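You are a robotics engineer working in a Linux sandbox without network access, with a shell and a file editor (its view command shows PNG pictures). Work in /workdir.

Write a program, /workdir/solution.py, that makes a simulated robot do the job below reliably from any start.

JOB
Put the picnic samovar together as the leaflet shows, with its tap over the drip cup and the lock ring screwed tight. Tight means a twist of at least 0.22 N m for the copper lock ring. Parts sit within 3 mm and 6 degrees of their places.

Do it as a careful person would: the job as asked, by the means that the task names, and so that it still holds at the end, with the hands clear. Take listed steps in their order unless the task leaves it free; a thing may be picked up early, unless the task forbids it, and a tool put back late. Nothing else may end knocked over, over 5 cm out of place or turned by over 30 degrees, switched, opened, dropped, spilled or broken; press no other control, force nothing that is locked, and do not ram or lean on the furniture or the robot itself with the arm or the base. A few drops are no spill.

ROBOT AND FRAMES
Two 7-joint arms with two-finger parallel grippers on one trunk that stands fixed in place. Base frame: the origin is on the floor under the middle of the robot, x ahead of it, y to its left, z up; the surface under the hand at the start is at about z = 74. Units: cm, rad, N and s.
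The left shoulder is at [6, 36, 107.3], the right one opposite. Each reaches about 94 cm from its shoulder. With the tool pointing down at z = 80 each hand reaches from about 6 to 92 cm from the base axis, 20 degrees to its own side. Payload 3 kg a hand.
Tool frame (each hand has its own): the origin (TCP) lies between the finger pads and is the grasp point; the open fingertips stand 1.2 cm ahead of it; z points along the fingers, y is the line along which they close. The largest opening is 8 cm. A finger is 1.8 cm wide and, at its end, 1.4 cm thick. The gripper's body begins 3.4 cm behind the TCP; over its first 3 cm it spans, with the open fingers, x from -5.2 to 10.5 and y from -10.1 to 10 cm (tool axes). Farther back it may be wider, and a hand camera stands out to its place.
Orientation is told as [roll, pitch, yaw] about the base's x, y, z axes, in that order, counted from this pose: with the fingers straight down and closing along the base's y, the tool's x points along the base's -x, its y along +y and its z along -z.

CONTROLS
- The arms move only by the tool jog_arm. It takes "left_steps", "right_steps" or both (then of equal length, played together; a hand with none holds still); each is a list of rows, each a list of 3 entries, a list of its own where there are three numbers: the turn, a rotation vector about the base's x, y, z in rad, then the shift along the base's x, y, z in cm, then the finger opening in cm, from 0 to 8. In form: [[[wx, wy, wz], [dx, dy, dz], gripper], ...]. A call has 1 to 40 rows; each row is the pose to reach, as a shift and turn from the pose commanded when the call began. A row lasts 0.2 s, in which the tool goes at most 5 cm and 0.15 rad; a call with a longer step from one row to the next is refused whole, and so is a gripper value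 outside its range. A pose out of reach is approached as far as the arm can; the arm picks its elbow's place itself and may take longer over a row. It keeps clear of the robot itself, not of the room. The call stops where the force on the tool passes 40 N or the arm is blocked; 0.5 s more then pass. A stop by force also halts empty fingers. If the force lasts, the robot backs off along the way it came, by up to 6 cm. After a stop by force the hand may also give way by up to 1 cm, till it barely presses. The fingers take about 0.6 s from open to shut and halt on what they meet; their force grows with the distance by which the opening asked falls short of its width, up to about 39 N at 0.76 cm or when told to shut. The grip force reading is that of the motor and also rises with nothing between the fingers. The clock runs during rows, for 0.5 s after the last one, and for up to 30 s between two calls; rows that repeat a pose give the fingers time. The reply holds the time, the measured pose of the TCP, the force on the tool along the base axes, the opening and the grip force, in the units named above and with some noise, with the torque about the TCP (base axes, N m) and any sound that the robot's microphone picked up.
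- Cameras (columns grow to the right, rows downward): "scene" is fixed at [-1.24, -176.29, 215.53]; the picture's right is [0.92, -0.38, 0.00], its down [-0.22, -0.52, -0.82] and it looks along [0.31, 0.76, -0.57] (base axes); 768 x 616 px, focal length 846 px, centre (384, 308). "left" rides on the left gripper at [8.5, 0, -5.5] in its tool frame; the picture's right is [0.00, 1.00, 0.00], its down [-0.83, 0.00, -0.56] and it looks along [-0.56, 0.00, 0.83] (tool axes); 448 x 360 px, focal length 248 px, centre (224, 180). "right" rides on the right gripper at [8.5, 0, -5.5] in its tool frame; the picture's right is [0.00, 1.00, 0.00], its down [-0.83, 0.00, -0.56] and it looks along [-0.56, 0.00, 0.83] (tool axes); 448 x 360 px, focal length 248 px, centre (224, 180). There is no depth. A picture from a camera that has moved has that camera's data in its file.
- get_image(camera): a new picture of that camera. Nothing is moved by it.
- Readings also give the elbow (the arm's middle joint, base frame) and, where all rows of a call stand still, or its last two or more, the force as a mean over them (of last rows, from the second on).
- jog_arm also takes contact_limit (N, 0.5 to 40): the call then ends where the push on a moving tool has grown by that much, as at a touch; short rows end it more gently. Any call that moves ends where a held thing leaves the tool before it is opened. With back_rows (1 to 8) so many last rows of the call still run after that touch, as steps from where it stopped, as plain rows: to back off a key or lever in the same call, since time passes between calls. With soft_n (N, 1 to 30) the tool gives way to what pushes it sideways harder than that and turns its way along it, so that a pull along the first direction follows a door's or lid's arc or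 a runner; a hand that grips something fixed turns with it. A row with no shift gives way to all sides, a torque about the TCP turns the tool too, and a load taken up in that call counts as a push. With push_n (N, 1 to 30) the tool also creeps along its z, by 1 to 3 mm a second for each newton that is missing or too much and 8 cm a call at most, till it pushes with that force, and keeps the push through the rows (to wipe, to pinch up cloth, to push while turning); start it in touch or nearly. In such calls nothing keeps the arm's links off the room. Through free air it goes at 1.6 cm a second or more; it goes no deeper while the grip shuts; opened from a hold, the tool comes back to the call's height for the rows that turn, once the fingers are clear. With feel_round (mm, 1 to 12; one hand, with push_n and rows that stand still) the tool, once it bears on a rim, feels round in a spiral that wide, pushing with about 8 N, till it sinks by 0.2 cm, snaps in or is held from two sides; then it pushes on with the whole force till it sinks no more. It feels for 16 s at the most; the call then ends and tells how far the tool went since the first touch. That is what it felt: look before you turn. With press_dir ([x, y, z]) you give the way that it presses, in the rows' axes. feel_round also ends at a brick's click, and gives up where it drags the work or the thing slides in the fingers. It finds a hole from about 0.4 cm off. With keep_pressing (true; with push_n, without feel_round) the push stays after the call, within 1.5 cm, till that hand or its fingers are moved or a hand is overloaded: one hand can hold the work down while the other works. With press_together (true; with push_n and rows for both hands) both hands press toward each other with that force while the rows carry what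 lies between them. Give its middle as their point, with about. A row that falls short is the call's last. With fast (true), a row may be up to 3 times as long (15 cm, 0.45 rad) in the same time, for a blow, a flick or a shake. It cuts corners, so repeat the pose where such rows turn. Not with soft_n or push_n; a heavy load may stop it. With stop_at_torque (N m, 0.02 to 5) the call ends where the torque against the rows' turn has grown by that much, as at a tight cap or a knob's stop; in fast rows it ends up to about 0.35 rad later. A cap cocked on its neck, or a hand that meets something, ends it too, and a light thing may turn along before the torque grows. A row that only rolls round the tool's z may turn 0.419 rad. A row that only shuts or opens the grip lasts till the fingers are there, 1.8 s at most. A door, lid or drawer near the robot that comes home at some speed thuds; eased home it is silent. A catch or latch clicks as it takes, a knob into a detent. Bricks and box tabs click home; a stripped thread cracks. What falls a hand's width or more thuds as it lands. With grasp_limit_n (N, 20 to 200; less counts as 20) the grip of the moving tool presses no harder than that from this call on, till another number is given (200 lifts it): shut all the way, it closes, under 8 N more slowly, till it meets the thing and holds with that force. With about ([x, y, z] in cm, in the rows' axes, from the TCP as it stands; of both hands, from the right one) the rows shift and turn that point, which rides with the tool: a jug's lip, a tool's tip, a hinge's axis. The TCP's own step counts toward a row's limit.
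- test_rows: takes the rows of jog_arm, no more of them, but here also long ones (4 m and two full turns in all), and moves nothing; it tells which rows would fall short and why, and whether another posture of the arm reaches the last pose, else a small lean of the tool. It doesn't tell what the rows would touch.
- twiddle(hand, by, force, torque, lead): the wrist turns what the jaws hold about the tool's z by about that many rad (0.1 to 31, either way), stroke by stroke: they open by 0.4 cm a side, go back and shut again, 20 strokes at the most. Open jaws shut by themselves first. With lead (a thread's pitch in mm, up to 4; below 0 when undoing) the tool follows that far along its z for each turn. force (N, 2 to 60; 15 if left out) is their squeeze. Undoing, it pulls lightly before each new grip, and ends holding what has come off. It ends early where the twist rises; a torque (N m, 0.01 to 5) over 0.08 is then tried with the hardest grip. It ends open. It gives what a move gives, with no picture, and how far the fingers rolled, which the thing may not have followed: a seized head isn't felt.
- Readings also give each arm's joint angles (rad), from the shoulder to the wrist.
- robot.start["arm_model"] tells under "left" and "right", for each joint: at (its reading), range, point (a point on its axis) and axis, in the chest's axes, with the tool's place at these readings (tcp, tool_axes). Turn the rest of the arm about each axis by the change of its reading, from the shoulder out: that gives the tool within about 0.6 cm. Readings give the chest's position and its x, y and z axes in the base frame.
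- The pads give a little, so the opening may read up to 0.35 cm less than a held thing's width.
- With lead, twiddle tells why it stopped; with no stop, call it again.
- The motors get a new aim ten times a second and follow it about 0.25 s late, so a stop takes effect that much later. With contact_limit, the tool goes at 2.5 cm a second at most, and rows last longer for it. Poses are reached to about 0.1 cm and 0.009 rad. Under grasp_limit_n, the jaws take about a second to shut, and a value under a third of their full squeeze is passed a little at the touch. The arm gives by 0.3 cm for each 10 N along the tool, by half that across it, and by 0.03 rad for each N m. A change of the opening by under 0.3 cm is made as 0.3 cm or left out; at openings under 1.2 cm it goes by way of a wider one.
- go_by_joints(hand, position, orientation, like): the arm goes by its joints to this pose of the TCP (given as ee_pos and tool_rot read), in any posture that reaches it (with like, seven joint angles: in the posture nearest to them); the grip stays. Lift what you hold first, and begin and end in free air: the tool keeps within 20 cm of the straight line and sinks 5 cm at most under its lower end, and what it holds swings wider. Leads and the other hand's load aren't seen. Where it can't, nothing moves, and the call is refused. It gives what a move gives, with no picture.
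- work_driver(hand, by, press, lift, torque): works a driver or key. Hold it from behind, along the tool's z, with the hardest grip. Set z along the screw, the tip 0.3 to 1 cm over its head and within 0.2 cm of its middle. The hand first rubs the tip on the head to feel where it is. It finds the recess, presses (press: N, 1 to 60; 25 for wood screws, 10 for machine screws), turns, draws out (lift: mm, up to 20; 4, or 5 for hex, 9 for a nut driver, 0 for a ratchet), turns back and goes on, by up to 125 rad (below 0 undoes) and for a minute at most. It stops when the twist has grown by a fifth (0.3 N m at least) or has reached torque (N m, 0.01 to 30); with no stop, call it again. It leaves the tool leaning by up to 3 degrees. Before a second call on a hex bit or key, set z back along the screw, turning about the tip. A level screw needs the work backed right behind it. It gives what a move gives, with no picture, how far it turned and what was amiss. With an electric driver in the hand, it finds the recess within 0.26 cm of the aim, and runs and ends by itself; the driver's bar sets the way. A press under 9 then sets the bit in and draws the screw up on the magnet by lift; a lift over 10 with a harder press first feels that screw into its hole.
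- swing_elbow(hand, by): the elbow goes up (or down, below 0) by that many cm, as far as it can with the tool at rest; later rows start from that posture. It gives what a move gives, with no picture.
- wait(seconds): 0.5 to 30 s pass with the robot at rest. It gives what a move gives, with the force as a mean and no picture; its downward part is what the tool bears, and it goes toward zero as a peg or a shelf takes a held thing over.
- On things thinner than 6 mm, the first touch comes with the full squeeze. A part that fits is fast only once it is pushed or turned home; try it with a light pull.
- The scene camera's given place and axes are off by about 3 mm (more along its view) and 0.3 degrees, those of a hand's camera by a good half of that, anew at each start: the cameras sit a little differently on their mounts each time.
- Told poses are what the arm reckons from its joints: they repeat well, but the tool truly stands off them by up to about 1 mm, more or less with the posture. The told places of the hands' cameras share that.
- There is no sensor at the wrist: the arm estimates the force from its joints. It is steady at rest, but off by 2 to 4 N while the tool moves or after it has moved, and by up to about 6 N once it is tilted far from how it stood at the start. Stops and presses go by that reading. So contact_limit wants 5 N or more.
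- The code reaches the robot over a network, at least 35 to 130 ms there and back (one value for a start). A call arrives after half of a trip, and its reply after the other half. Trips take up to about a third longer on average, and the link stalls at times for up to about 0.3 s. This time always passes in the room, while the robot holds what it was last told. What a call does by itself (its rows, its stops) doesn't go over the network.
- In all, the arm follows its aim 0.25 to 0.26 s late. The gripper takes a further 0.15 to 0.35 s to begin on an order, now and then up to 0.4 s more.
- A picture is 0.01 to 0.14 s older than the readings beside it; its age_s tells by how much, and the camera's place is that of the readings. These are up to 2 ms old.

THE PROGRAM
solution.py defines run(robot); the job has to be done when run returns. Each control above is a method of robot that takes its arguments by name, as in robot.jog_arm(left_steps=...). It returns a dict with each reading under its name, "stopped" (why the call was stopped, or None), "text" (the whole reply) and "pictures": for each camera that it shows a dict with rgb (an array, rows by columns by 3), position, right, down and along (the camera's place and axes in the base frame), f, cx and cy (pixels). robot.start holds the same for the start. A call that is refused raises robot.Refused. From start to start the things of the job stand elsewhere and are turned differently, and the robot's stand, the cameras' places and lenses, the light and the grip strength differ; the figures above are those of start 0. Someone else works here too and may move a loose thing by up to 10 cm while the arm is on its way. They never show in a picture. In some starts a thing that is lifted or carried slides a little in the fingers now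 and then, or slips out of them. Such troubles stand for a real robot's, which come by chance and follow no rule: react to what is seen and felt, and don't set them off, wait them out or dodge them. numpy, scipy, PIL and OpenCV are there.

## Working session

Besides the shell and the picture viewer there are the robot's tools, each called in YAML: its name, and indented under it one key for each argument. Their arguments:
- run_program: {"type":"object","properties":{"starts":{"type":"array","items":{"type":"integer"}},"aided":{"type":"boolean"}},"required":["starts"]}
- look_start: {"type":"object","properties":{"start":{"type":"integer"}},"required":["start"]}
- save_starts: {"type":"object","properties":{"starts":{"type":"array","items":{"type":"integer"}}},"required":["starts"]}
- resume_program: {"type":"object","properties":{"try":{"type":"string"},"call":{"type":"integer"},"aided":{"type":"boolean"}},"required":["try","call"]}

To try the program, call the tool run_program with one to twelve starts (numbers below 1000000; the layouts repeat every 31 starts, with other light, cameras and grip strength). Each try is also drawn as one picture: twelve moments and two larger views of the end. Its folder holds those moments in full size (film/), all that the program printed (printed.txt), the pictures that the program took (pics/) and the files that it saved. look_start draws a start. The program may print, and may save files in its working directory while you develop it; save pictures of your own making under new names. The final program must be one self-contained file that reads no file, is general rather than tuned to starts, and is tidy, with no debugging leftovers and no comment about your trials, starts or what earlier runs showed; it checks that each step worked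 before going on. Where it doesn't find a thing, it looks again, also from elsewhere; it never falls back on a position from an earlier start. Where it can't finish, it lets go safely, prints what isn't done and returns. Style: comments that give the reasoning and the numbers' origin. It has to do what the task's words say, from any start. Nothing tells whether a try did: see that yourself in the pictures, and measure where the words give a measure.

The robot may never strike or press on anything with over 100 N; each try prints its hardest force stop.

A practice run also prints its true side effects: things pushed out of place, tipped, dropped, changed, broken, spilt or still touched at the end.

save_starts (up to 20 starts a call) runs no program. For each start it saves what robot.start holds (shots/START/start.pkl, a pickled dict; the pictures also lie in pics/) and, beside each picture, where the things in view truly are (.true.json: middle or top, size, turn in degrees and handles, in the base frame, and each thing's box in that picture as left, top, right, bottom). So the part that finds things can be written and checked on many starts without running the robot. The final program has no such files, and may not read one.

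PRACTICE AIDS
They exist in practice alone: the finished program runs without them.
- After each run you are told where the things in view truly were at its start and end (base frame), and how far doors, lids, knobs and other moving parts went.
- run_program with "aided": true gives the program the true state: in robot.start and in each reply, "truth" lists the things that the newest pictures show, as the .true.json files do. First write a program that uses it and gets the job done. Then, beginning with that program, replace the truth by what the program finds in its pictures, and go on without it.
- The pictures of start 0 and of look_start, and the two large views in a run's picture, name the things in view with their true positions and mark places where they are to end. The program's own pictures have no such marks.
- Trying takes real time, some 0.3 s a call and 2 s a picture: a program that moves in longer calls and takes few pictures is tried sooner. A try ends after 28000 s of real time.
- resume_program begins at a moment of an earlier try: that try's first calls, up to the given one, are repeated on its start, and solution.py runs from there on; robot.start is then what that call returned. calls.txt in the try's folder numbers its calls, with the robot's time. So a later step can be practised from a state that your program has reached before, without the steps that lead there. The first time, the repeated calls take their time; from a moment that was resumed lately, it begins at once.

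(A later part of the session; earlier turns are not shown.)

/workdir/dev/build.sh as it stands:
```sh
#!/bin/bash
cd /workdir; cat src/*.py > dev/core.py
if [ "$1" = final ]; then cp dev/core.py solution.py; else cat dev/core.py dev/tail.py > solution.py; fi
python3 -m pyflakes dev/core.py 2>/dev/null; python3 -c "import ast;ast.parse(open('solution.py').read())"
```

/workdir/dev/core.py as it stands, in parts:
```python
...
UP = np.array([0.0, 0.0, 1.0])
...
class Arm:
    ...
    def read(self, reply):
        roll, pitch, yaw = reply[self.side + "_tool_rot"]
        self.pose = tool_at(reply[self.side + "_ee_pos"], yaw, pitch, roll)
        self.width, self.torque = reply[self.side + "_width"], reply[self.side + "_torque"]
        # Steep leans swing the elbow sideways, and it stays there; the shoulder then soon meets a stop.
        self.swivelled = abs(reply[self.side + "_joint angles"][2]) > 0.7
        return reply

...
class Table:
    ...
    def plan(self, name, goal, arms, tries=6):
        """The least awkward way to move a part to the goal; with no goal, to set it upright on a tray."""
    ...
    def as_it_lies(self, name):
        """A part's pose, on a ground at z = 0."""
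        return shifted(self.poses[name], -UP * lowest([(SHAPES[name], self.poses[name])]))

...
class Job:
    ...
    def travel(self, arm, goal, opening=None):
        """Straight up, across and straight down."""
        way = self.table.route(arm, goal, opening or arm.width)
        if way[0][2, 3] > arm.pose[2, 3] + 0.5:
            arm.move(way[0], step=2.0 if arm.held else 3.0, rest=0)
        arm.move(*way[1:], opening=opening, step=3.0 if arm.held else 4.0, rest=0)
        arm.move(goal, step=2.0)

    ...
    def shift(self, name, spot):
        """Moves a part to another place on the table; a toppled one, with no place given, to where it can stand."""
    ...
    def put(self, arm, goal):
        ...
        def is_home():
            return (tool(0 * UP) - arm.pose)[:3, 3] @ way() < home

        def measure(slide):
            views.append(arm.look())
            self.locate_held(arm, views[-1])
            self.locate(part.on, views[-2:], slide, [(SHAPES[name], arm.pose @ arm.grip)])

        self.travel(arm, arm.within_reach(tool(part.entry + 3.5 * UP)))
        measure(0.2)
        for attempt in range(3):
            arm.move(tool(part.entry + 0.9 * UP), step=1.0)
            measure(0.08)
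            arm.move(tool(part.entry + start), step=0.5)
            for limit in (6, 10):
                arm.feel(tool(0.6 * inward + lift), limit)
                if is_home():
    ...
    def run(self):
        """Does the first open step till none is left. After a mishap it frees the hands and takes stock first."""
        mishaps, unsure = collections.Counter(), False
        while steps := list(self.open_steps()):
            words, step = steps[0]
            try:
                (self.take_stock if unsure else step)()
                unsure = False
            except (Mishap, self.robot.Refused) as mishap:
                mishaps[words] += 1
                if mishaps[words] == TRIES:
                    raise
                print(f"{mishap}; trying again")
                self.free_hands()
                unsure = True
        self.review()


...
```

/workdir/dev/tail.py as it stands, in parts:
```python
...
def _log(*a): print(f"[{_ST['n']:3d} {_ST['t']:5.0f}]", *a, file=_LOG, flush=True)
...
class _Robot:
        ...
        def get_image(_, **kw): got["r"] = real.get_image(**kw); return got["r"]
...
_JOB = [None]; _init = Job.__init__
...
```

run_program:
  starts: [20,21,22,23,24,25,26,27,28,29,30]
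  aided: false

```text
start 20: the program ran to its end; ended at 694 s after 391 calls; force stops 0; side effects: none; picture: runs/061_start20/film.png
truly, at the start (base frame, cm): samovar foot middle [77.9, 1.0, 77.0], turned -121.0 degrees; ash drawer middle [63.5, -26.5, 75.6], turned -91.0 degrees; samovar tank middle [76.8, 35.7, 82.5], turned -83.0 degrees; iron grate middle [74.2, 22.8, 76.0], turned -83.0 degrees; samovar ring lid middle [81.9, -37.3, 75.9], turned -91.0 degrees; tap key middle [65.2, 21.7, 77.2], turned -83.0 degrees; brass drip cup middle [63.9, 28.6, 75.9], turned -83.0 degrees; samovar crown middle [71.9, -39.1, 76.1], turned -91.0 degrees; blue china cover middle [63.4, -38.5, 76.1], turned -91.0 degrees; blue china pot middle [76.6, -25.0, 77.5], turned -91.0 degrees; copper lock ring middle [62.6, 37.0, 75.2], turned -83.0 degrees; china teapot tray middle [73.5, -31.2, 74.7], turned -91.0 degrees; samovar tank tray middle [74.2, 31.3, 74.9], turned -83.0 degrees
truly, at the end (base frame, cm): samovar foot middle [71.5, 2.1, 77.0], turned -107.0 degrees; ash drawer middle [74.8, -1.3, 75.4], turned -108.0 degrees; samovar tank middle [72.9, 1.6, 87.1], turned -106.0 degrees; samovar ring lid middle [75.7, 0.7, 91.2], turned -46.0 degrees; tap key middle [67.5, 3.1, 84.4], turned -107.0 degrees; brass drip cup middle [65.1, 4.0, 75.7], turned -85.0 degrees; samovar crown middle [75.8, 0.8, 95.2], turned -2.0 degrees; blue china cover middle [75.8, 0.8, 102.6], turned -62.0 degrees; blue china pot middle [75.8, 1.0, 98.8], turned -106.0 degrees; copper lock ring middle [75.7, 0.8, 93.1], turned -118.0 degrees; china teapot tray middle [73.5, -31.2, 74.7], turned -91.0 degrees; samovar tank tray middle [74.2, 31.3, 74.9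], turned -83.0 degrees
the drawer is not where it was; trying again

start 21: the program ran to its end; ended at 703 s after 399 calls; force stops 0; side effects: none; picture: runs/061_start21/film.png
truly, at the start (base frame, cm): samovar foot middle [81.0, -1.5, 77.0], turned -96.0 degrees; ash drawer middle [63.2, -28.0, 75.6], turned -86.0 degrees; samovar tank middle [76.5, 35.5, 82.5], turned -91.0 degrees; iron grate middle [72.2, 23.1, 76.0], turned -91.0 degrees; samovar ring lid middle [82.3, -37.4, 75.9], turned -86.0 degrees; tap key middle [63.2, 23.2, 77.2], turned -91.0 degrees; brass drip cup middle [62.8, 30.2, 75.9], turned -91.0 degrees; samovar crown middle [72.5, -40.0, 76.1], turned -86.0 degrees; blue china cover middle [64.0, -40.0, 76.1], turned -86.0 degrees; blue china pot middle [76.1, -25.6, 77.5], turned -86.0 degrees; copper lock ring middle [62.6, 38.7, 75.2], turned -91.0 degrees; china teapot tray middle [73.5, -31.9, 74.7], turned -86.0 degrees; samovar tank tray middle [73.3, 31.6, 74.9], turned -91.0 degrees
truly, at the end (base frame, cm): samovar foot middle [70.7, 0.3, 77.0], turned -102.0 degrees; ash drawer middle [74.4, -2.7, 75.4], turned -103.0 degrees; samovar tank middle [72.2, 0.0, 87.1], turned -102.0 degrees; samovar ring lid middle [75.0, -0.6, 91.2], turned -53.0 degrees; tap key middle [66.7, 1.1, 84.4], turned -100.0 degrees; brass drip cup middle [64.2, 1.7, 75.7], turned -88.0 degrees; samovar crown middle [75.0, -0.5, 95.2], turned 7.0 degrees; blue china cover middle [75.0, -0.4, 102.6], turned -50.0 degrees; blue china pot middle [75.0, -0.3, 98.8], turned -101.0 degrees; copper lock ring middle [75.0, -0.6, 93.1], turned -125.0 degrees; china teapot tray middle [73.5, -31.9, 74.7], turned -86.0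 degrees; samovar tank tray middle [73.3, 31.6, 74.9], turned -91.0 degrees
the pot slipped out of the fingers; trying again

start 22: the program ran to its end; ended at 578 s after 320 calls; force stops 0; side effects: none; picture: runs/061_start22/film.png
truly, at the start (base frame, cm): samovar foot middle [78.8, -2.9, 77.0], turned -106.0 degrees; ash drawer middle [63.9, -28.5, 75.6], turned -92.0 degrees; samovar tank middle [76.5, 33.2, 82.5], turned -83.0 degrees; iron grate middle [73.8, 20.3, 76.0], turned -83.0 degrees; samovar ring lid middle [82.1, -39.6, 75.9], turned -92.0 degrees; tap key middle [64.9, 19.2, 77.2], turned -83.0 degrees; brass drip cup middle [63.6, 26.1, 75.9], turned -83.0 degrees; samovar crown middle [72.0, -41.3, 76.1], turned -92.0 degrees; blue china cover middle [63.5, -40.5, 76.1], turned -92.0 degrees; blue china pot middle [77.0, -27.2, 77.5], turned -92.0 degrees; copper lock ring middle [62.3, 34.6, 75.2], turned -83.0 degrees; samovar tank tray middle [73.9, 28.8, 74.9], turned -83.0 degrees; china teapot tray middle [73.8, -33.4, 74.7], turned -92.0 degrees
truly, at the end (base frame, cm): samovar foot middle [71.5, 1.5, 77.0], turned -106.0 degrees; ash drawer middle [74.9, -1.7, 75.4], turned -106.0 degrees; samovar tank middle [72.9, 1.1, 87.1], turned -106.0 degrees; samovar ring lid middle [75.7, 0.3, 91.2], turned -45.0 degrees; tap key middle [67.6, 2.6, 84.4], turned -106.0 degrees; brass drip cup middle [65.1, 3.4, 75.7], turned -85.0 degrees; samovar crown middle [75.7, 0.3, 95.2], turned -4.0 degrees; blue china cover middle [75.6, 0.3, 102.6], turned -63.0 degrees; blue china pot middle [75.6, 0.5, 98.8], turned -105.0 degrees; copper lock ring middle [75.7, 0.3, 93.1], turned -122.0 degrees; samovar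 tank tray middle [73.9, 28.8, 74.9], turned -83.0 degrees; china teapot tray middle [73.8, -33.4, 74.7], turned -92.0 degrees

start 23: the program ran to its end; ended at 661 s after 377 calls; force stops 0; side effects: none; picture: runs/061_start23/film.png
truly, at the start (base frame, cm): samovar foot middle [78.8, -7.0, 77.0], turned -69.0 degrees; ash drawer middle [63.7, -39.7, 75.6], turned -84.0 degrees; samovar tank middle [78.0, 25.2, 82.5], turned -93.0 degrees; iron grate middle [73.3, 12.9, 76.0], turned -93.0 degrees; samovar ring lid middle [83.3, -48.1, 75.9], turned -84.0 degrees; tap key middle [64.3, 13.3, 77.2], turned -93.0 degrees; brass drip cup middle [64.1, 20.3, 75.9], turned -93.0 degrees; samovar crown middle [73.5, -51.2, 76.1], turned -84.0 degrees; blue china cover middle [65.0, -51.7, 76.1], turned -84.0 degrees; blue china pot middle [76.4, -36.6, 77.5], turned -84.0 degrees; copper lock ring middle [64.2, 28.8, 75.2], turned -93.0 degrees; samovar tank tray middle [74.7, 21.3, 74.9], turned -93.0 degrees; china teapot tray middle [74.1, -43.1, 74.7], turned -84.0 degrees
truly, at the end (base frame, cm): samovar foot middle [71.4, -3.7, 77.0], turned -74.0 degrees; ash drawer middle [76.0, -4.7, 75.4], turned -74.0 degrees; samovar tank middle [72.6, -3.3, 87.1], turned -75.0 degrees; samovar ring lid middle [75.4, -2.6, 91.2], turned -35.0 degrees; tap key middle [67.2, -4.8, 84.4], turned -75.0 degrees; brass drip cup middle [64.9, -5.7, 75.7], turned -105.0 degrees; samovar crown middle [75.4, -2.6, 95.2], turned 12.0 degrees; blue china cover middle [75.4, -2.6, 102.6], turned -42.0 degrees; blue china pot middle [75.4, -2.4, 98.8], turned -75.0 degrees; copper lock ring middle [75.4, -2.6, 93.1], turned -130.0 degrees
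the cup slipped out of the fingers; trying again

start 24: the program ran to its end; ended at 560 s after 323 calls; force stops 0; side effects: none; picture: runs/061_start24/film.png
truly, at the start (base frame, cm): samovar foot middle [74.5, -3.1, 77.0], turned -85.0 degrees; ash drawer middle [64.3, -25.6, 75.6], turned -80.0 degrees; samovar tank middle [76.7, 35.6, 82.5], turned -90.0 degrees; iron grate middle [72.5, 23.1, 76.0], turned -90.0 degrees; samovar ring lid middle [84.4, -32.7, 75.9], turned -80.0 degrees; tap key middle [63.5, 23.2, 77.2], turned -90.0 degrees; brass drip cup middle [63.0, 30.2, 75.9], turned -90.0 degrees; samovar crown middle [74.9, -36.4, 76.1], turned -80.0 degrees; blue china cover middle [66.5, -37.5, 76.1], turned -80.0 degrees; blue china pot middle [76.8, -21.6, 77.5], turned -80.0 degrees; copper lock ring middle [62.8, 38.7, 75.2], turned -90.0 degrees; china teapot tray middle [74.9, -28.3, 74.7], turned -80.0 degrees; samovar tank tray middle [73.6, 31.6, 74.9], turned -90.0 degrees
truly, at the end (base frame, cm): samovar foot middle [68.6, 3.8, 77.0], turned -98.0 degrees; ash drawer middle [72.4, 1.1, 75.4], turned -97.0 degrees; samovar tank middle [70.1, 3.6, 87.1], turned -98.0 degrees; samovar ring lid middle [73.0, 3.2, 91.2], turned -42.0 degrees; tap key middle [64.5, 4.3, 84.4], turned -99.0 degrees; brass drip cup middle [62.0, 4.6, 75.7], turned -158.0 degrees; samovar crown middle [73.0, 3.2, 95.2], turned 3.0 degrees; blue china cover middle [72.9, 3.3, 102.6], turned -42.0 degrees; blue china pot middle [73.0, 3.5, 98.8], turned -97.0 degrees; copper lock ring middle [73.0, 3.2, 93.1], turned -121.0 degrees; china teapot tray middle [74.9, -28.3, 74.7], turned -80.0 degrees; samovar tank tray middle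 [73.6, 31.6, 74.9], turned -90.0 degrees

start 25: the program ran to its end; ended at 904 s after 479 calls; force stops 0; side effects: none; picture: runs/061_start25/film.png
truly, at the start (base frame, cm): samovar foot middle [80.8, 1.8, 77.0], turned -79.0 degrees; ash drawer middle [66.0, -27.1, 75.6], turned -99.0 degrees; samovar tank middle [77.5, 30.4, 82.5], turned -87.0 degrees; iron grate middle [74.1, 17.7, 76.0], turned -87.0 degrees; samovar ring lid middle [82.6, -40.5, 75.9], turned -99.0 degrees; tap key middle [65.1, 17.2, 77.2], turned -87.0 degrees; brass drip cup middle [64.2, 24.1, 75.9], turned -87.0 degrees; samovar crown middle [72.4, -40.9, 76.1], turned -99.0 degrees; blue china cover middle [64.1, -39.0, 76.1], turned -99.0 degrees; blue china pot middle [79.1, -27.6, 77.5], turned -99.0 degrees; copper lock ring middle [63.4, 32.6, 75.2], turned -87.0 degrees; china teapot tray middle [75.2, -33.2, 74.7], turned -99.0 degrees; samovar tank tray middle [74.6, 26.2, 74.9], turned -87.0 degrees
truly, at the end (base frame, cm): samovar foot middle [72.0, 1.9, 77.0], turned -99.0 degrees; ash drawer middle [75.8, -1.0, 75.4], turned -100.0 degrees; samovar tank middle [88.3, -9.2, 79.9], turned 2.0 degrees; iron grate middle [76.3, 1.1, 80.0], turned -125.0 degrees; samovar ring lid middle [82.6, -40.5, 75.9], turned -99.0 degrees; tap key middle [65.0, 17.0, 77.2], turned -87.0 degrees; brass drip cup middle [65.3, 2.9, 75.7], turned -81.0 degrees; samovar crown middle [72.4, -40.9, 76.1], turned -99.0 degrees; blue china cover middle [64.1, -39.0, 76.1], turned -99.0 degrees; blue china pot middle [79.1, -27.6, 77.5], turned -99.0 degrees; copper lock ring middle [63.5, 32.5, 75.2], turned -87.0 degrees; china teapot tray middle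 [75.2, -33.2, 74.7], turned -99.0 degrees; samovar tank tray middle [74.6, 26.0, 74.9], turned -87.0 degrees
the cup slipped out of the fingers; trying again
the tank slipped out of the fingers; trying again
neither hand can take the tank where it lies; trying again
neither hand can take the tank where it lies; trying again
neither hand can take the tank where it lies; trying again
neither hand can take the tank where it lies; trying again
neither hand can take the tank where it lies; trying again
Not done: placing the tank, placing the key, placing the lid, placing the ring, tightening the lock ring, placing the crown, placing the pot, placing the cover (neither hand can take the tank where it lies)

start 26: the program ran to its end; ended at 756 s after 438 calls; force stops 0; side effects: none; picture: runs/061_start26/film.png
truly, at the start (base frame, cm): samovar foot middle [74.3, -0.6, 77.0], turned -75.0 degrees; ash drawer middle [64.0, -22.0, 75.6], turned -91.0 degrees; samovar tank middle [76.2, 37.4, 82.5], turned -87.0 degrees; iron grate middle [72.8, 24.7, 76.0], turned -87.0 degrees; samovar ring lid middle [82.3, -32.9, 75.9], turned -91.0 degrees; tap key middle [63.8, 24.2, 77.2], turned -87.0 degrees; brass drip cup middle [62.9, 31.1, 75.9], turned -87.0 degrees; samovar crown middle [72.3, -34.7, 76.1], turned -91.0 degrees; blue china cover middle [63.8, -34.1, 76.1], turned -91.0 degrees; blue china pot middle [77.0, -20.6, 77.5], turned -91.0 degrees; copper lock ring middle [62.1, 39.6, 75.2], turned -87.0 degrees; china teapot tray middle [73.9, -26.7, 74.7], turned -91.0 degrees; samovar tank tray middle [73.3, 33.2, 74.9], turned -87.0 degrees
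truly, at the end (base frame, cm): samovar foot middle [69.9, 6.3, 77.0], turned -103.0 degrees; ash drawer middle [73.5, 3.3, 75.4], turned -103.0 degrees; samovar tank middle [71.4, 5.9, 87.1], turned -102.0 degrees; samovar ring lid middle [74.2, 5.2, 91.2], turned -45.0 degrees; tap key middle [65.9, 7.1, 84.4], turned -102.0 degrees; brass drip cup middle [63.4, 7.8, 75.7], turned -82.0 degrees; samovar crown middle [74.3, 5.4, 95.2], turned -119.0 degrees; blue china cover middle [74.3, 5.4, 102.6], turned -64.0 degrees; blue china pot middle [74.3, 5.6, 98.8], turned -103.0 degrees; copper lock ring middle [74.2, 5.3, 93.1], turned -121.0 degrees; samovar tank tray middle [73.3, 33.2, 74.9], turned -87.0 degrees; china teapot tray middle [73.9, -26.7, 74.7], turned -91.0 degrees
the pot slipped out of the fingers; trying again

start 27: the program ran to its end; ended at 558 s after 317 calls; force stops 0; side effects: none; picture: runs/061_start27/film.png
truly, at the start (base frame, cm): samovar foot middle [72.4, -12.1, 77.0], turned -72.0 degrees; ash drawer middle [65.7, -37.8, 75.6], turned -92.0 degrees; samovar tank middle [77.3, 23.5, 82.5], turned -83.0 degrees; iron grate middle [74.7, 10.6, 76.0], turned -83.0 degrees; samovar ring lid middle [83.9, -48.9, 75.9], turned -92.0 degrees; tap key middle [65.8, 9.5, 77.2], turned -83.0 degrees; brass drip cup middle [64.4, 16.4, 75.9], turned -83.0 degrees; samovar crown middle [73.9, -50.6, 76.1], turned -92.0 degrees; blue china cover middle [65.4, -49.9, 76.1], turned -92.0 degrees; blue china pot middle [78.8, -36.5, 77.5], turned -92.0 degrees; copper lock ring middle [63.1, 24.8, 75.2], turned -83.0 degrees; samovar tank tray middle [74.7, 19.2, 74.9], turned -83.0 degrees; china teapot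 tray middle [75.6, -42.6, 74.7], turned -92.0 degrees
truly, at the end (base frame, cm): samovar foot middle [67.8, -8.2, 77.0], turned -86.0 degrees; ash drawer middle [72.2, -10.0, 75.4], turned -87.0 degrees; samovar tank middle [69.1, -7.9, 87.1], turned -86.0 degrees; samovar ring lid middle [72.1, -7.8, 91.2], turned -58.0 degrees; tap key middle [63.5, -8.3, 84.4], turned -84.0 degrees; brass drip cup middle [61.1, -8.7, 75.7], turned -94.0 degrees; samovar crown middle [72.0, -7.8, 95.2], turned -13.0 degrees; blue china cover middle [72.0, -7.9, 102.6], turned -58.0 degrees; blue china pot middle [72.0, -7.6, 98.8], turned -86.0 degrees; copper lock ring middle [72.0, -7.7, 93.1], turned -101.0 degrees

start 28: the program ran to its end; ended at 647 s after 368 calls; force stops 0; side effects: none; picture: runs/061_start28/film.png
truly, at the start (base frame, cm): samovar foot middle [78.8, -9.4, 77.0], turned -92.0 degrees; ash drawer middle [62.4, -29.5, 75.6], turned -90.0 degrees; samovar tank middle [77.4, 33.0, 82.5], turned -85.0 degrees; iron grate middle [74.5, 20.1, 76.0], turned -85.0 degrees; samovar ring lid middle [80.9, -39.9, 75.9], turned -90.0 degrees; tap key middle [65.5, 19.3, 77.2], turned -85.0 degrees; brass drip cup middle [64.4, 26.2, 75.9], turned -85.0 degrees; samovar crown middle [71.0, -41.9, 76.1], turned -90.0 degrees; blue china cover middle [62.5, -41.5, 76.1], turned -90.0 degrees; blue china pot middle [75.3, -27.7, 77.5], turned -90.0 degrees; copper lock ring middle [63.3, 34.6, 75.2], turned -85.0 degrees; samovar tank tray middle [74.7, 28.7, 74.9], turned -85.0 degrees
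truly, at the end (base frame, cm): samovar foot middle [68.6, -1.6, 77.0], turned -98.0 degrees; ash drawer middle [72.5, -4.3, 75.4], turned -98.0 degrees; samovar tank middle [70.1, -1.8, 87.1], turned -99.0 degrees; samovar ring lid middle [73.0, -2.3, 91.2], turned -60.0 degrees; tap key middle [64.6, -0.8, 84.4], turned -98.0 degrees; brass drip cup middle [62.0, -0.9, 75.7], turned -90.0 degrees; samovar crown middle [73.0, -2.3, 95.2], turned -8.0 degrees; blue china cover middle [73.0, -2.3, 102.6], turned -69.0 degrees; blue china pot middle [73.0, -2.1, 98.8], turned -98.0 degrees; copper lock ring middle [72.9, -2.3, 93.1], turned -120.0 degrees; china teapot tray middle [72.4, -33.9, 74.7], turned -90.0 degrees
the ring is not where it was; trying again

start 29: the program ran to its end; ended at 593 s after 336 calls; force stops 0; side effects: none; picture: runs/061_start29/film.png
truly, at the start (base frame, cm): samovar foot middle [74.1, -5.0, 77.0], turned -112.0 degrees; ash drawer middle [66.4, -33.7, 75.6], turned -92.0 degrees; samovar tank middle [77.4, 28.5, 82.5], turned -79.0 degrees; iron grate middle [75.7, 15.4, 76.0], turned -79.0 degrees; samovar ring lid middle [84.4, -45.0, 75.9], turned -92.0 degrees; tap key middle [66.8, 13.8, 77.2], turned -79.0 degrees; brass drip cup middle [65.1, 20.6, 75.9], turned -79.0 degrees; samovar crown middle [74.3, -46.6, 76.1], turned -92.0 degrees; blue china cover middle [65.8, -45.7, 76.1], turned -92.0 degrees; blue china pot middle [79.4, -32.6, 77.5], turned -92.0 degrees; copper lock ring middle [63.2, 28.9, 75.2], turned -79.0 degrees; samovar tank tray middle [75.1, 24.0, 74.9], turned -79.0 degrees; china teapot tray middle [76.2, -38.7, 74.7], turned -92.0 degrees
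truly, at the end (base frame, cm): samovar foot middle [69.6, -2.6, 77.0], turned -103.0 degrees; ash drawer middle [73.2, -5.6, 75.4], turned -103.0 degrees; samovar tank middle [71.0, -2.8, 87.1], turned -103.0 degrees; samovar ring lid middle [73.9, -3.6, 91.2], turned -49.0 degrees; tap key middle [65.6, -1.5, 84.4], turned -103.0 degrees; brass drip cup middle [63.0, -1.1, 75.7], turned -91.0 degrees; samovar crown middle [74.0, -3.5, 95.2], turned -1.0 degrees; blue china cover middle [74.0, -3.5, 102.6], turned -46.0 degrees; blue china pot middle [74.0, -3.3, 98.8], turned -103.0 degrees; copper lock ring middle [73.9, -3.5, 93.1], turned -114.0 degrees; china teapot tray middle [76.2, -38.7, 74.7], turned -92.0 degrees; samovar tank tray middle [75.1, 24.0, 74.9], turned -79.0 degrees

start 30: the program ran to its end; ended at 646 s after 368 calls; force stops 0; side effects: none; picture: runs/061_start30/film.png
truly, at the start (base frame, cm): samovar foot middle [78.4, 0.1, 77.0], turned -82.0 degrees; ash drawer middle [64.5, -23.2, 75.6], turned -95.0 degrees; samovar tank middle [76.6, 34.0, 82.5], turned -86.0 degrees; iron grate middle [73.3, 21.3, 76.0], turned -86.0 degrees; samovar ring lid middle [82.0, -35.4, 75.9], turned -95.0 degrees; tap key middle [64.3, 20.7, 77.2], turned -86.0 degrees; brass drip cup middle [63.4, 27.6, 75.9], turned -86.0 degrees; samovar crown middle [71.8, -36.5, 76.1], turned -95.0 degrees; blue china cover middle [63.4, -35.2, 76.1], turned -95.0 degrees; blue china pot middle [77.6, -22.7, 77.5], turned -95.0 degrees; copper lock ring middle [62.5, 36.1, 75.2], turned -86.0 degrees; china teapot tray middle [74.0, -28.6, 74.7], turned -95.0 degrees; samovar tank tray middle [73.8, 29.8, 74.9], turned -86.0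 degrees
truly, at the end (base frame, cm): samovar foot middle [71.1, 3.1, 77.0], turned -102.0 degrees; ash drawer middle [74.8, 0.1, 75.4], turned -102.0 degrees; samovar tank middle [72.6, 2.8, 87.1], turned -102.0 degrees; samovar ring lid middle [75.5, 2.2, 91.2], turned -47.0 degrees; tap key middle [67.1, 4.0, 84.4], turned -103.0 degrees; brass drip cup middle [64.6, 4.4, 75.7], turned -82.0 degrees; samovar crown middle [75.4, 2.2, 95.2], turned -107.0 degrees; blue china cover middle [75.4, 2.2, 102.6], turned -65.0 degrees; blue china pot middle [75.5, 2.4, 98.8], turned -102.0 degrees; copper lock ring middle [75.4, 2.2, 93.1], turned -121.0 degrees; samovar tank tray middle [73.8, 29.8, 74.9], turned -86.0 degrees; china teapot tray middle [74.0, -28.6, 74.7], turned -95.0 degrees
the cover is not where it was; trying again
```

View /workdir/runs/061_start25/film.png

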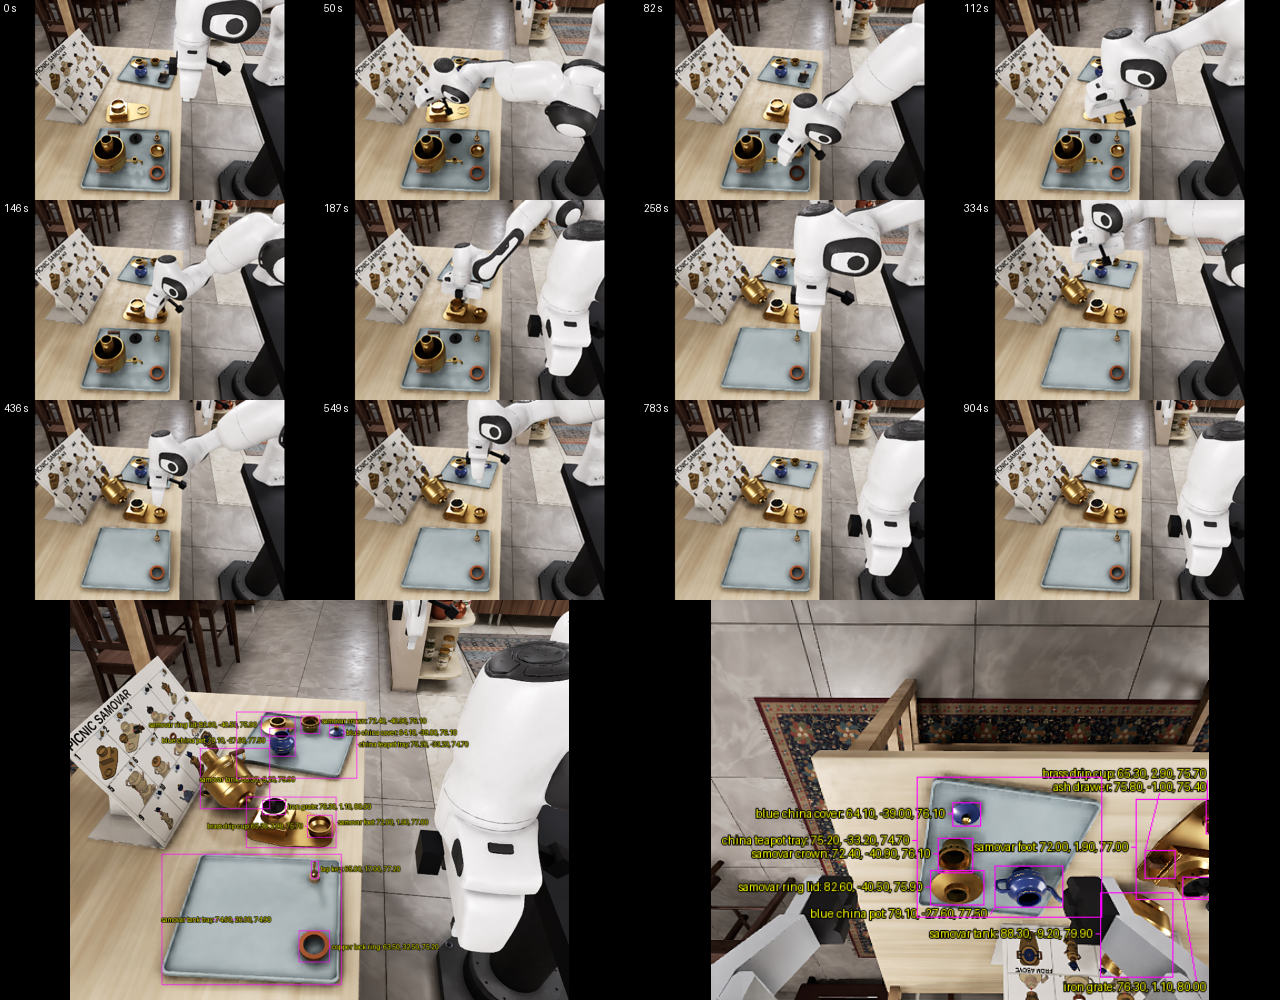

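```bash
cd /workdir; cp solution.py dev/solution_v1_10of11.py; rm -rf dev/src_v1; cp -r src dev/src_v1; ls runs/061_start25/pics | grep png | tr '\n' ' '; grep -v test_rows runs/061_start25/calls.txt | sed -n '170,260p' | tr '\n' ';'
```

```text
000_left.png 000_right.png 000_scene.png 004_right.png 008_left.png 014_left.png 018_left.png 020_left.png 023_left.png 038_left.png 042_left.png 044_left.png 046_left.png 056_right.png 061_left.png 067_left.png 071_left.png 074_left.png 078_left.png 082_left.png 084_left.png 086_left.png 093_left.png 096_left.png 101_left.png 109_right.png 111_right.png 113_right.png 120_right.png 122_right.png 128_right.png 135_left.png 138_left.png 140_left.png 146_left.png 149_left.png 154_left.png 159_left.png 161_left.png 163_left.png 174_right.png 178_left.png 183_left.png 187_right.png 190_left.png 193_right.png 199_left.png 205_right.png 210_left.png 214_left.png 217_left.png 220_left.png 224_left.png 227_left.png 230_left.png 236_right.png 239_right.png 242_right.png 248_left.png 275_right.png 278_left.png 283_left.png 289_right.png 292_right.png 295_right.png 301_left.png 327_right.png 330_left.png 335_left.png 341_right.png 344_right.png 347_right.png 353_left.png 379_right.png 382_left.png 387_left.png 392_right.png 395_right.png 398_right.png 404_left.png 427_right.png 431_left.png 436_left.png 441_right.png 444_right.png 447_right.png 453_left.png 478_right.png 481_left.png 488_left.png 493_right.png 496_right.png 499_right.png 505_left.png 170 313.0 s jog_arm;171 314.0 s jog_arm;172 316.3 s jog_arm;173 317.3 s jog_arm;174 317.4 s get_image;175 323.2 s jog_arm;176 324.2 s jog_arm;177 326.4 s jog_arm;178 327.4 s jog_arm;179 327.5 s get_image;180 333.3 s jog_arm;181 334.3 s jog_arm;182 334.4 s get_image;183 337.1 s jog_arm;184 338.3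 s jog_arm;185 338.5 s get_image;186 341.1 s jog_arm;187 342.1 s jog_arm;188 342.2 s get_image;189 357.0 s jog_arm;190 358.0 s jog_arm;191 358.1 s get_image;192 360.8 s jog_arm;193 361.8 s jog_arm;194 361.9 s get_image;195 364.6 s jog_arm;196 365.6 s jog_arm;197 365.8 s get_image;198 378.1 s jog_arm;199 379.1 s jog_arm;200 382.8 s jog_arm;201 383.8 s jog_arm;202 383.9 s get_image;203 386.6 s jog_arm;204 387.6 s jog_arm;205 387.7 s get_image;206 390.4 s jog_arm;207 391.4 s jog_arm;208 391.5 s get_image;209 414.0 s jog_arm;210 415.7 s jog_arm;211 419.4 s jog_arm;212 421.6 s jog_arm;213 421.7 s get_image;232 452.0 s jog_arm;233 453.0 s jog_arm;234 455.9 s jog_arm;235 456.9 s jog_arm;236 458.8 s jog_arm;237 459.8 s jog_arm;238 459.9 s get_image;239 461.6 s jog_arm;240 462.5 s jog_arm;241 462.6 s get_image;242 465.1 s jog_arm;243 466.9 s jog_arm;244 469.1 s jog_arm;245 470.2 s jog_arm;246 470.3 s get_image;247 483.1 s jog_arm;248 484.1 s jog_arm;249 487.3 s jog_arm;250 488.3 s jog_arm;251 488.4 s get_image;252 491.2 s jog_arm;253 492.2 s jog_arm;254 492.3 s get_image;255 495.0 s jog_arm;256 496.0 s jog_arm;257 496.1 s get_image;258 516.5 s jog_arm;259 518.3 s jog_arm;260 522.0 s jog_arm;261 524.2 s jog_arm;262 524.3 s get_image;281 549.3 s jog_arm;282 550.3 s jog_arm;283 553.2 s jog_arm;284 554.2 s jog_arm;285 555.9 s jog_arm;286 556.9 s jog_arm;287 557.0 s get_image;288 558.6 s jog_arm;289 559.6 s jog_arm;290 559.7 s get_image;291 562.1 s jog_arm;292 563.9 s jog_arm;293 566.2 s jog_arm;294 567.2 s jog_arm;295 567.3 s get_image;296 577.1 s jog_arm;
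```

```bash
cd /workdir && sed -n '132,156p' runs/061_start25/calls.txt | tr '\n' ';'; echo; grep -A22 "PLAN tank" runs/059_start124/log.txt | grep "jog_" | cut -c1-130; cat > solution.py <<'E'
def run(robot):
    s = robot.start
    print(s["left_ee_pos"], s["left_tool_rot"], s["stopped"], [l for l in s["text"].split("\n") if "heard" in l or "sound" in l])
    for cam in ("scene", "left"):
        r = robot.get_image(camera=cam)
        for o in r["truth"]:
            if o["name"] in ("samovar tank", "samovar foot", "samovar leaflet"):
                print(cam, {k: v for k, v in o.items() if k not in ("box",)})
E
```

```text
132 231.6 s jog_arm;133 231.7 s get_image;134 234.9 s jog_arm;135 235.0 s get_image;136 237.3 s jog_arm;137 237.4 s get_image;138 239.4 s jog_arm;139 240.6 s jog_arm;140 244.3 s jog_arm;141 245.9 s jog_arm;142 246.9 s jog_arm;143 250.9 s jog_arm;144 252.7 s jog_arm;145 254.3 s jog_arm;146 255.3 s jog_arm;147 255.4 s get_image;148 258.2 s jog_arm;149 260.0 s jog_arm;150 260.0 s get_image;151 261.7 s jog_arm;152 262.7 s jog_arm;153 264.9 s jog_arm;154 265.9 s jog_arm;155 266.2 s get_image;156 282.1 s jog_arm;
[107   198]   jog_ l 9  [80.9, 32.12, 96.52] [-0.002, 0.0, -0.285] F [0.9, 0.0, -1.5] w 6.47 0.1  
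[108   199]   jog_ l 2  [80.89, 31.99, 96.68] [0.002, 0.0, -0.284] F [1.0, -0.1, -1.9] w 6.47 0.2  
[110   202]   jog_ l 10 {'contact_limit': 8} [80.81, 32.16, 92.36] [0.002, 0.0, -0.284] F [0.6, 0.1, 1.4] w 6.47 0.0  
[112   204]   jog_ l 8 {'contact_limit': 8} [80.75, 32.13, 88.91] [0.002, 0.0, -0.284] F [1.2, -0.6, 0.3] w 6.47 0.0  
[114   206]   jog_ l 3  [80.75, 32.17, 88.94] [0.0, 0.0, -0.284] F [1.5, -0.1, 0.4] w 3.66 34.1  
[115   207]   jog_ l 3  [80.78, 32.15, 90.46] [0.0, 0.0, -0.284] F [1.1, -0.3, -6.0] w 3.66 34.3  
[116   211]   jog_ l 14  [74.82, -0.28, 97.75] [-0.002, 0.002, -0.422] F [2.0, -1.2, -5.6] w 3.66 33.7  
[117   212]   jog_ l 2  [74.86, -0.32, 97.88] [-0.002, 0.002, -0.42] F [1.2, -2.1, -4.7] w 3.66 33.7  
```

View /workdir/runs/061_start25/pics/239_right.png

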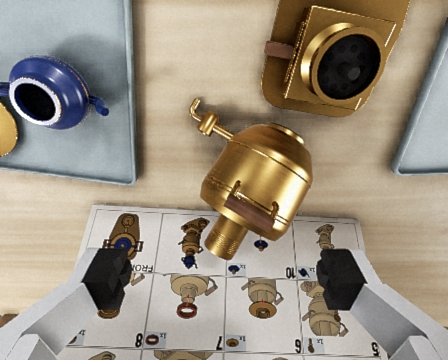

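```bash
cd /workdir && cp dev/solution_v1_10of11.py solution.py && cat dev/drop.py dev/mkdrop.py | cut -c1-240
```

```text
# ======== forced drops (development only): the fingers open part way through a carry
_CONFIG = @CONFIG@
_DROP = {}
_get = _Robot.__getattr__
def _dropping(s, k):
    f = _get(s, k)
    if k != "jog_arm": return f
    def call(**kw):
        h = "left" if "left_steps" in kw else "right"; arm = _JOB[0].arms[h == "right"]; rows = kw[h + "_steps"]
        if arm.held not in _DROP or len(kw) > 1 or arm.opening > 0: return f(**kw)
        if _ST.get("src") is not arm.source: _ST["src"], _ST["went"] = arm.source, 0
        prev = np.zeros(3)
        for i, row in enumerate(rows):
            _ST["went"] += np.linalg.norm(row[1] - prev); prev = np.array(row[1])
            if _ST["went"] > _DROP[arm.held] and i < len(rows) - 1:
                rows = rows[:i + 2] + [rows[i + 1]] * 2; w = min(arm.width + 1.5, 8)
                r = f(**{h + "_steps": [[a, b, w if j >= i else c] for j, (a, b, c) in enumerate(rows)][:40]})
                _log("FORCED DROP", arm.held, round(_ST["went"]), "z", round((arm.pose @ arm.grip)[2, 3] + rows[-1][1][2], 1)); print("forced drop", arm.held)
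                del _DROP[arm.held]; arm.opening = w
                return {**r, "stopped": "the held thing left the tool"}
        return f(**kw)
    return call
_Robot.__getattr__ = _dropping
_run2 = run
def run(robot):
    key = min(_CONFIG, key=lambda k: np.linalg.norm(np.subtract(k, robot.start["left_ee_pos"] + robot.start["right_ee_pos"])))
    _DROP.update(_CONFIG[key]); _log("DROPS", _DROP); _run2(robot)
"mkdrop.py '{start: [parts]}' seed : appends the drop harness to solution.py"
import sys,pickle,numpy as np
cfg=eval(sys.argv[1]); rng=np.random.default_rng(int(sys.argv[2])); out={}
for k,parts in cfg.items():
    s=pickle.load(open(f'shots/{k}/start.pkl','rb')); key=tuple(list(s['left_ee_pos'])+list(s['right_ee_pos']))
    assert key not in out
    out[tuple(float(x) for x in key)]={p:round(float(rng.uniform(4,22)),1) for p in parts.split()} if isinstance(parts,str) else parts
open('solution.py','a').write(open('dev/drop.py').read().replace('@CONFIG@',repr(out)))
```

```bash
cd /workdir && cat > dev/tankdrop.py <<'E'

# ======== repeated forced drops of the tank near the foot (development only)
_V = dict(hover=3.5, step=3.0, d=None, armed=False)
_get = _Robot.__getattr__
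def _dropping(s, k):
    f = _get(s, k)
    if k != "jog_arm": return f
    def call(**kw):
        h = "left" if "left_steps" in kw else "right"; arm = _JOB[0].arms[h == "right"]; rows = kw[h + "_steps"]
        if arm.held != "tank" or _V["d"] is None or not _V["armed"] or len(kw) > 1: return f(**kw)
        seat = _JOB[0].table.seat("tank")[:2, 3]
        for i, row in enumerate(rows):
            if np.linalg.norm((arm.pose @ arm.grip)[:2, 3] + row[1][:2] - seat) < _V["d"] + 1.25 * _V["step"]:
                rows = (rows + [rows[-1]] * 3)[:i + 4]; rows += [rows[-1]] * 4
                r = f(**{h + "_steps": [[a, b, 8 if j >= i else c] for j, (a, b, c) in enumerate(rows)][:40]})
                s.wait(seconds=2); s.get_image(camera="scene"); t = _TRUTH["tank"]
                msg = f"DROP hover {_V['hover']} step {_V['step']} d {_V['d']:.1f} -> tilt {t[1]} off {np.round(t[0][:2,3]-seat)}"
                _log(msg); print(msg); _V["d"] = None; arm.opening = 8
                return {**r, "stopped": "the held thing left the tool"}
        return f(**kw)
    return call
_Robot.__getattr__ = _dropping
_put = Job.put
def _myput(self, *a):
    _V["armed"] = True
    try: _put(self, *a)
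    finally: _V["armed"] = False
Job.put = _myput
_steps = Job.open_steps
Job.open_steps = lambda self: iter(()) if "tank" in self.table.seated else _steps(self)
Job.review = lambda self: None
_plain = _jrun
def _exp(self):
    T = self.table; rng = np.random.default_rng(int(abs(self.arms[0].pose[:3, 3].sum()) * 100) + @SEED@); first = rng.integers(2)
    for n in range(@N@):
        _V.update(@VARIANTS@[(n + first) % len(@VARIANTS@)], d=rng.uniform(*@RANGE@))
        _plain(self)
        if n < @N@ - 1:
            T.seated.remove("tank")
            home = max(T.trays, key=lambda t: t[1, 3])[:3, 3] + (3, 4, 0)
            spots = sorted(itertools.islice(T.spots("tank", T.as_it_lies("tank")), 60), key=lambda s: np.linalg.norm(s[:3, 3] - home))
            self.shift("tank", next(s for s in spots if T.plan("tank", s, self.arms).arm))
_jrun = _exp
E
cat > dev/mktank.py <<'E'
"mktank.py N variants range seed : solution.py = dev build with repeated forced drops of the tank"
import sys
n,variants,rng,seed=sys.argv[1:5]
s=open('dev/core.py').read()
for a,b in (('step=3.0 if arm.held else 4.0','step=_V["step"] if arm.held == "tank" else 3.0 if arm.held else 4.0'),('part.entry + 3.5 * UP','part.entry + (_V["hover"] if name == "tank" else 3.5) * UP'),('print(f"{mishap}; trying again")','"slipped" in str(mishap) or print(str(mishap)[:40])')):
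    if a not in s: print("not found",a)
    s=s.replace(a,b)
h=open('dev/tankdrop.py').read().replace('@N@',n).replace('@VARIANTS@',variants).replace('@RANGE@',rng).replace('@SEED@',seed)
open('solution.py','w').write(s+open('dev/tail.py').read()+h)
E
sh dev/build.sh && python dev/mktank.py 4 "[dict(hover=3.5,step=3.0),dict(hover=1.3,step=1.2)]" "(-0.5,9)" 0 && python -c "import ast;ast.parse(open('solution.py').read())"
```

```text
(no output)
```

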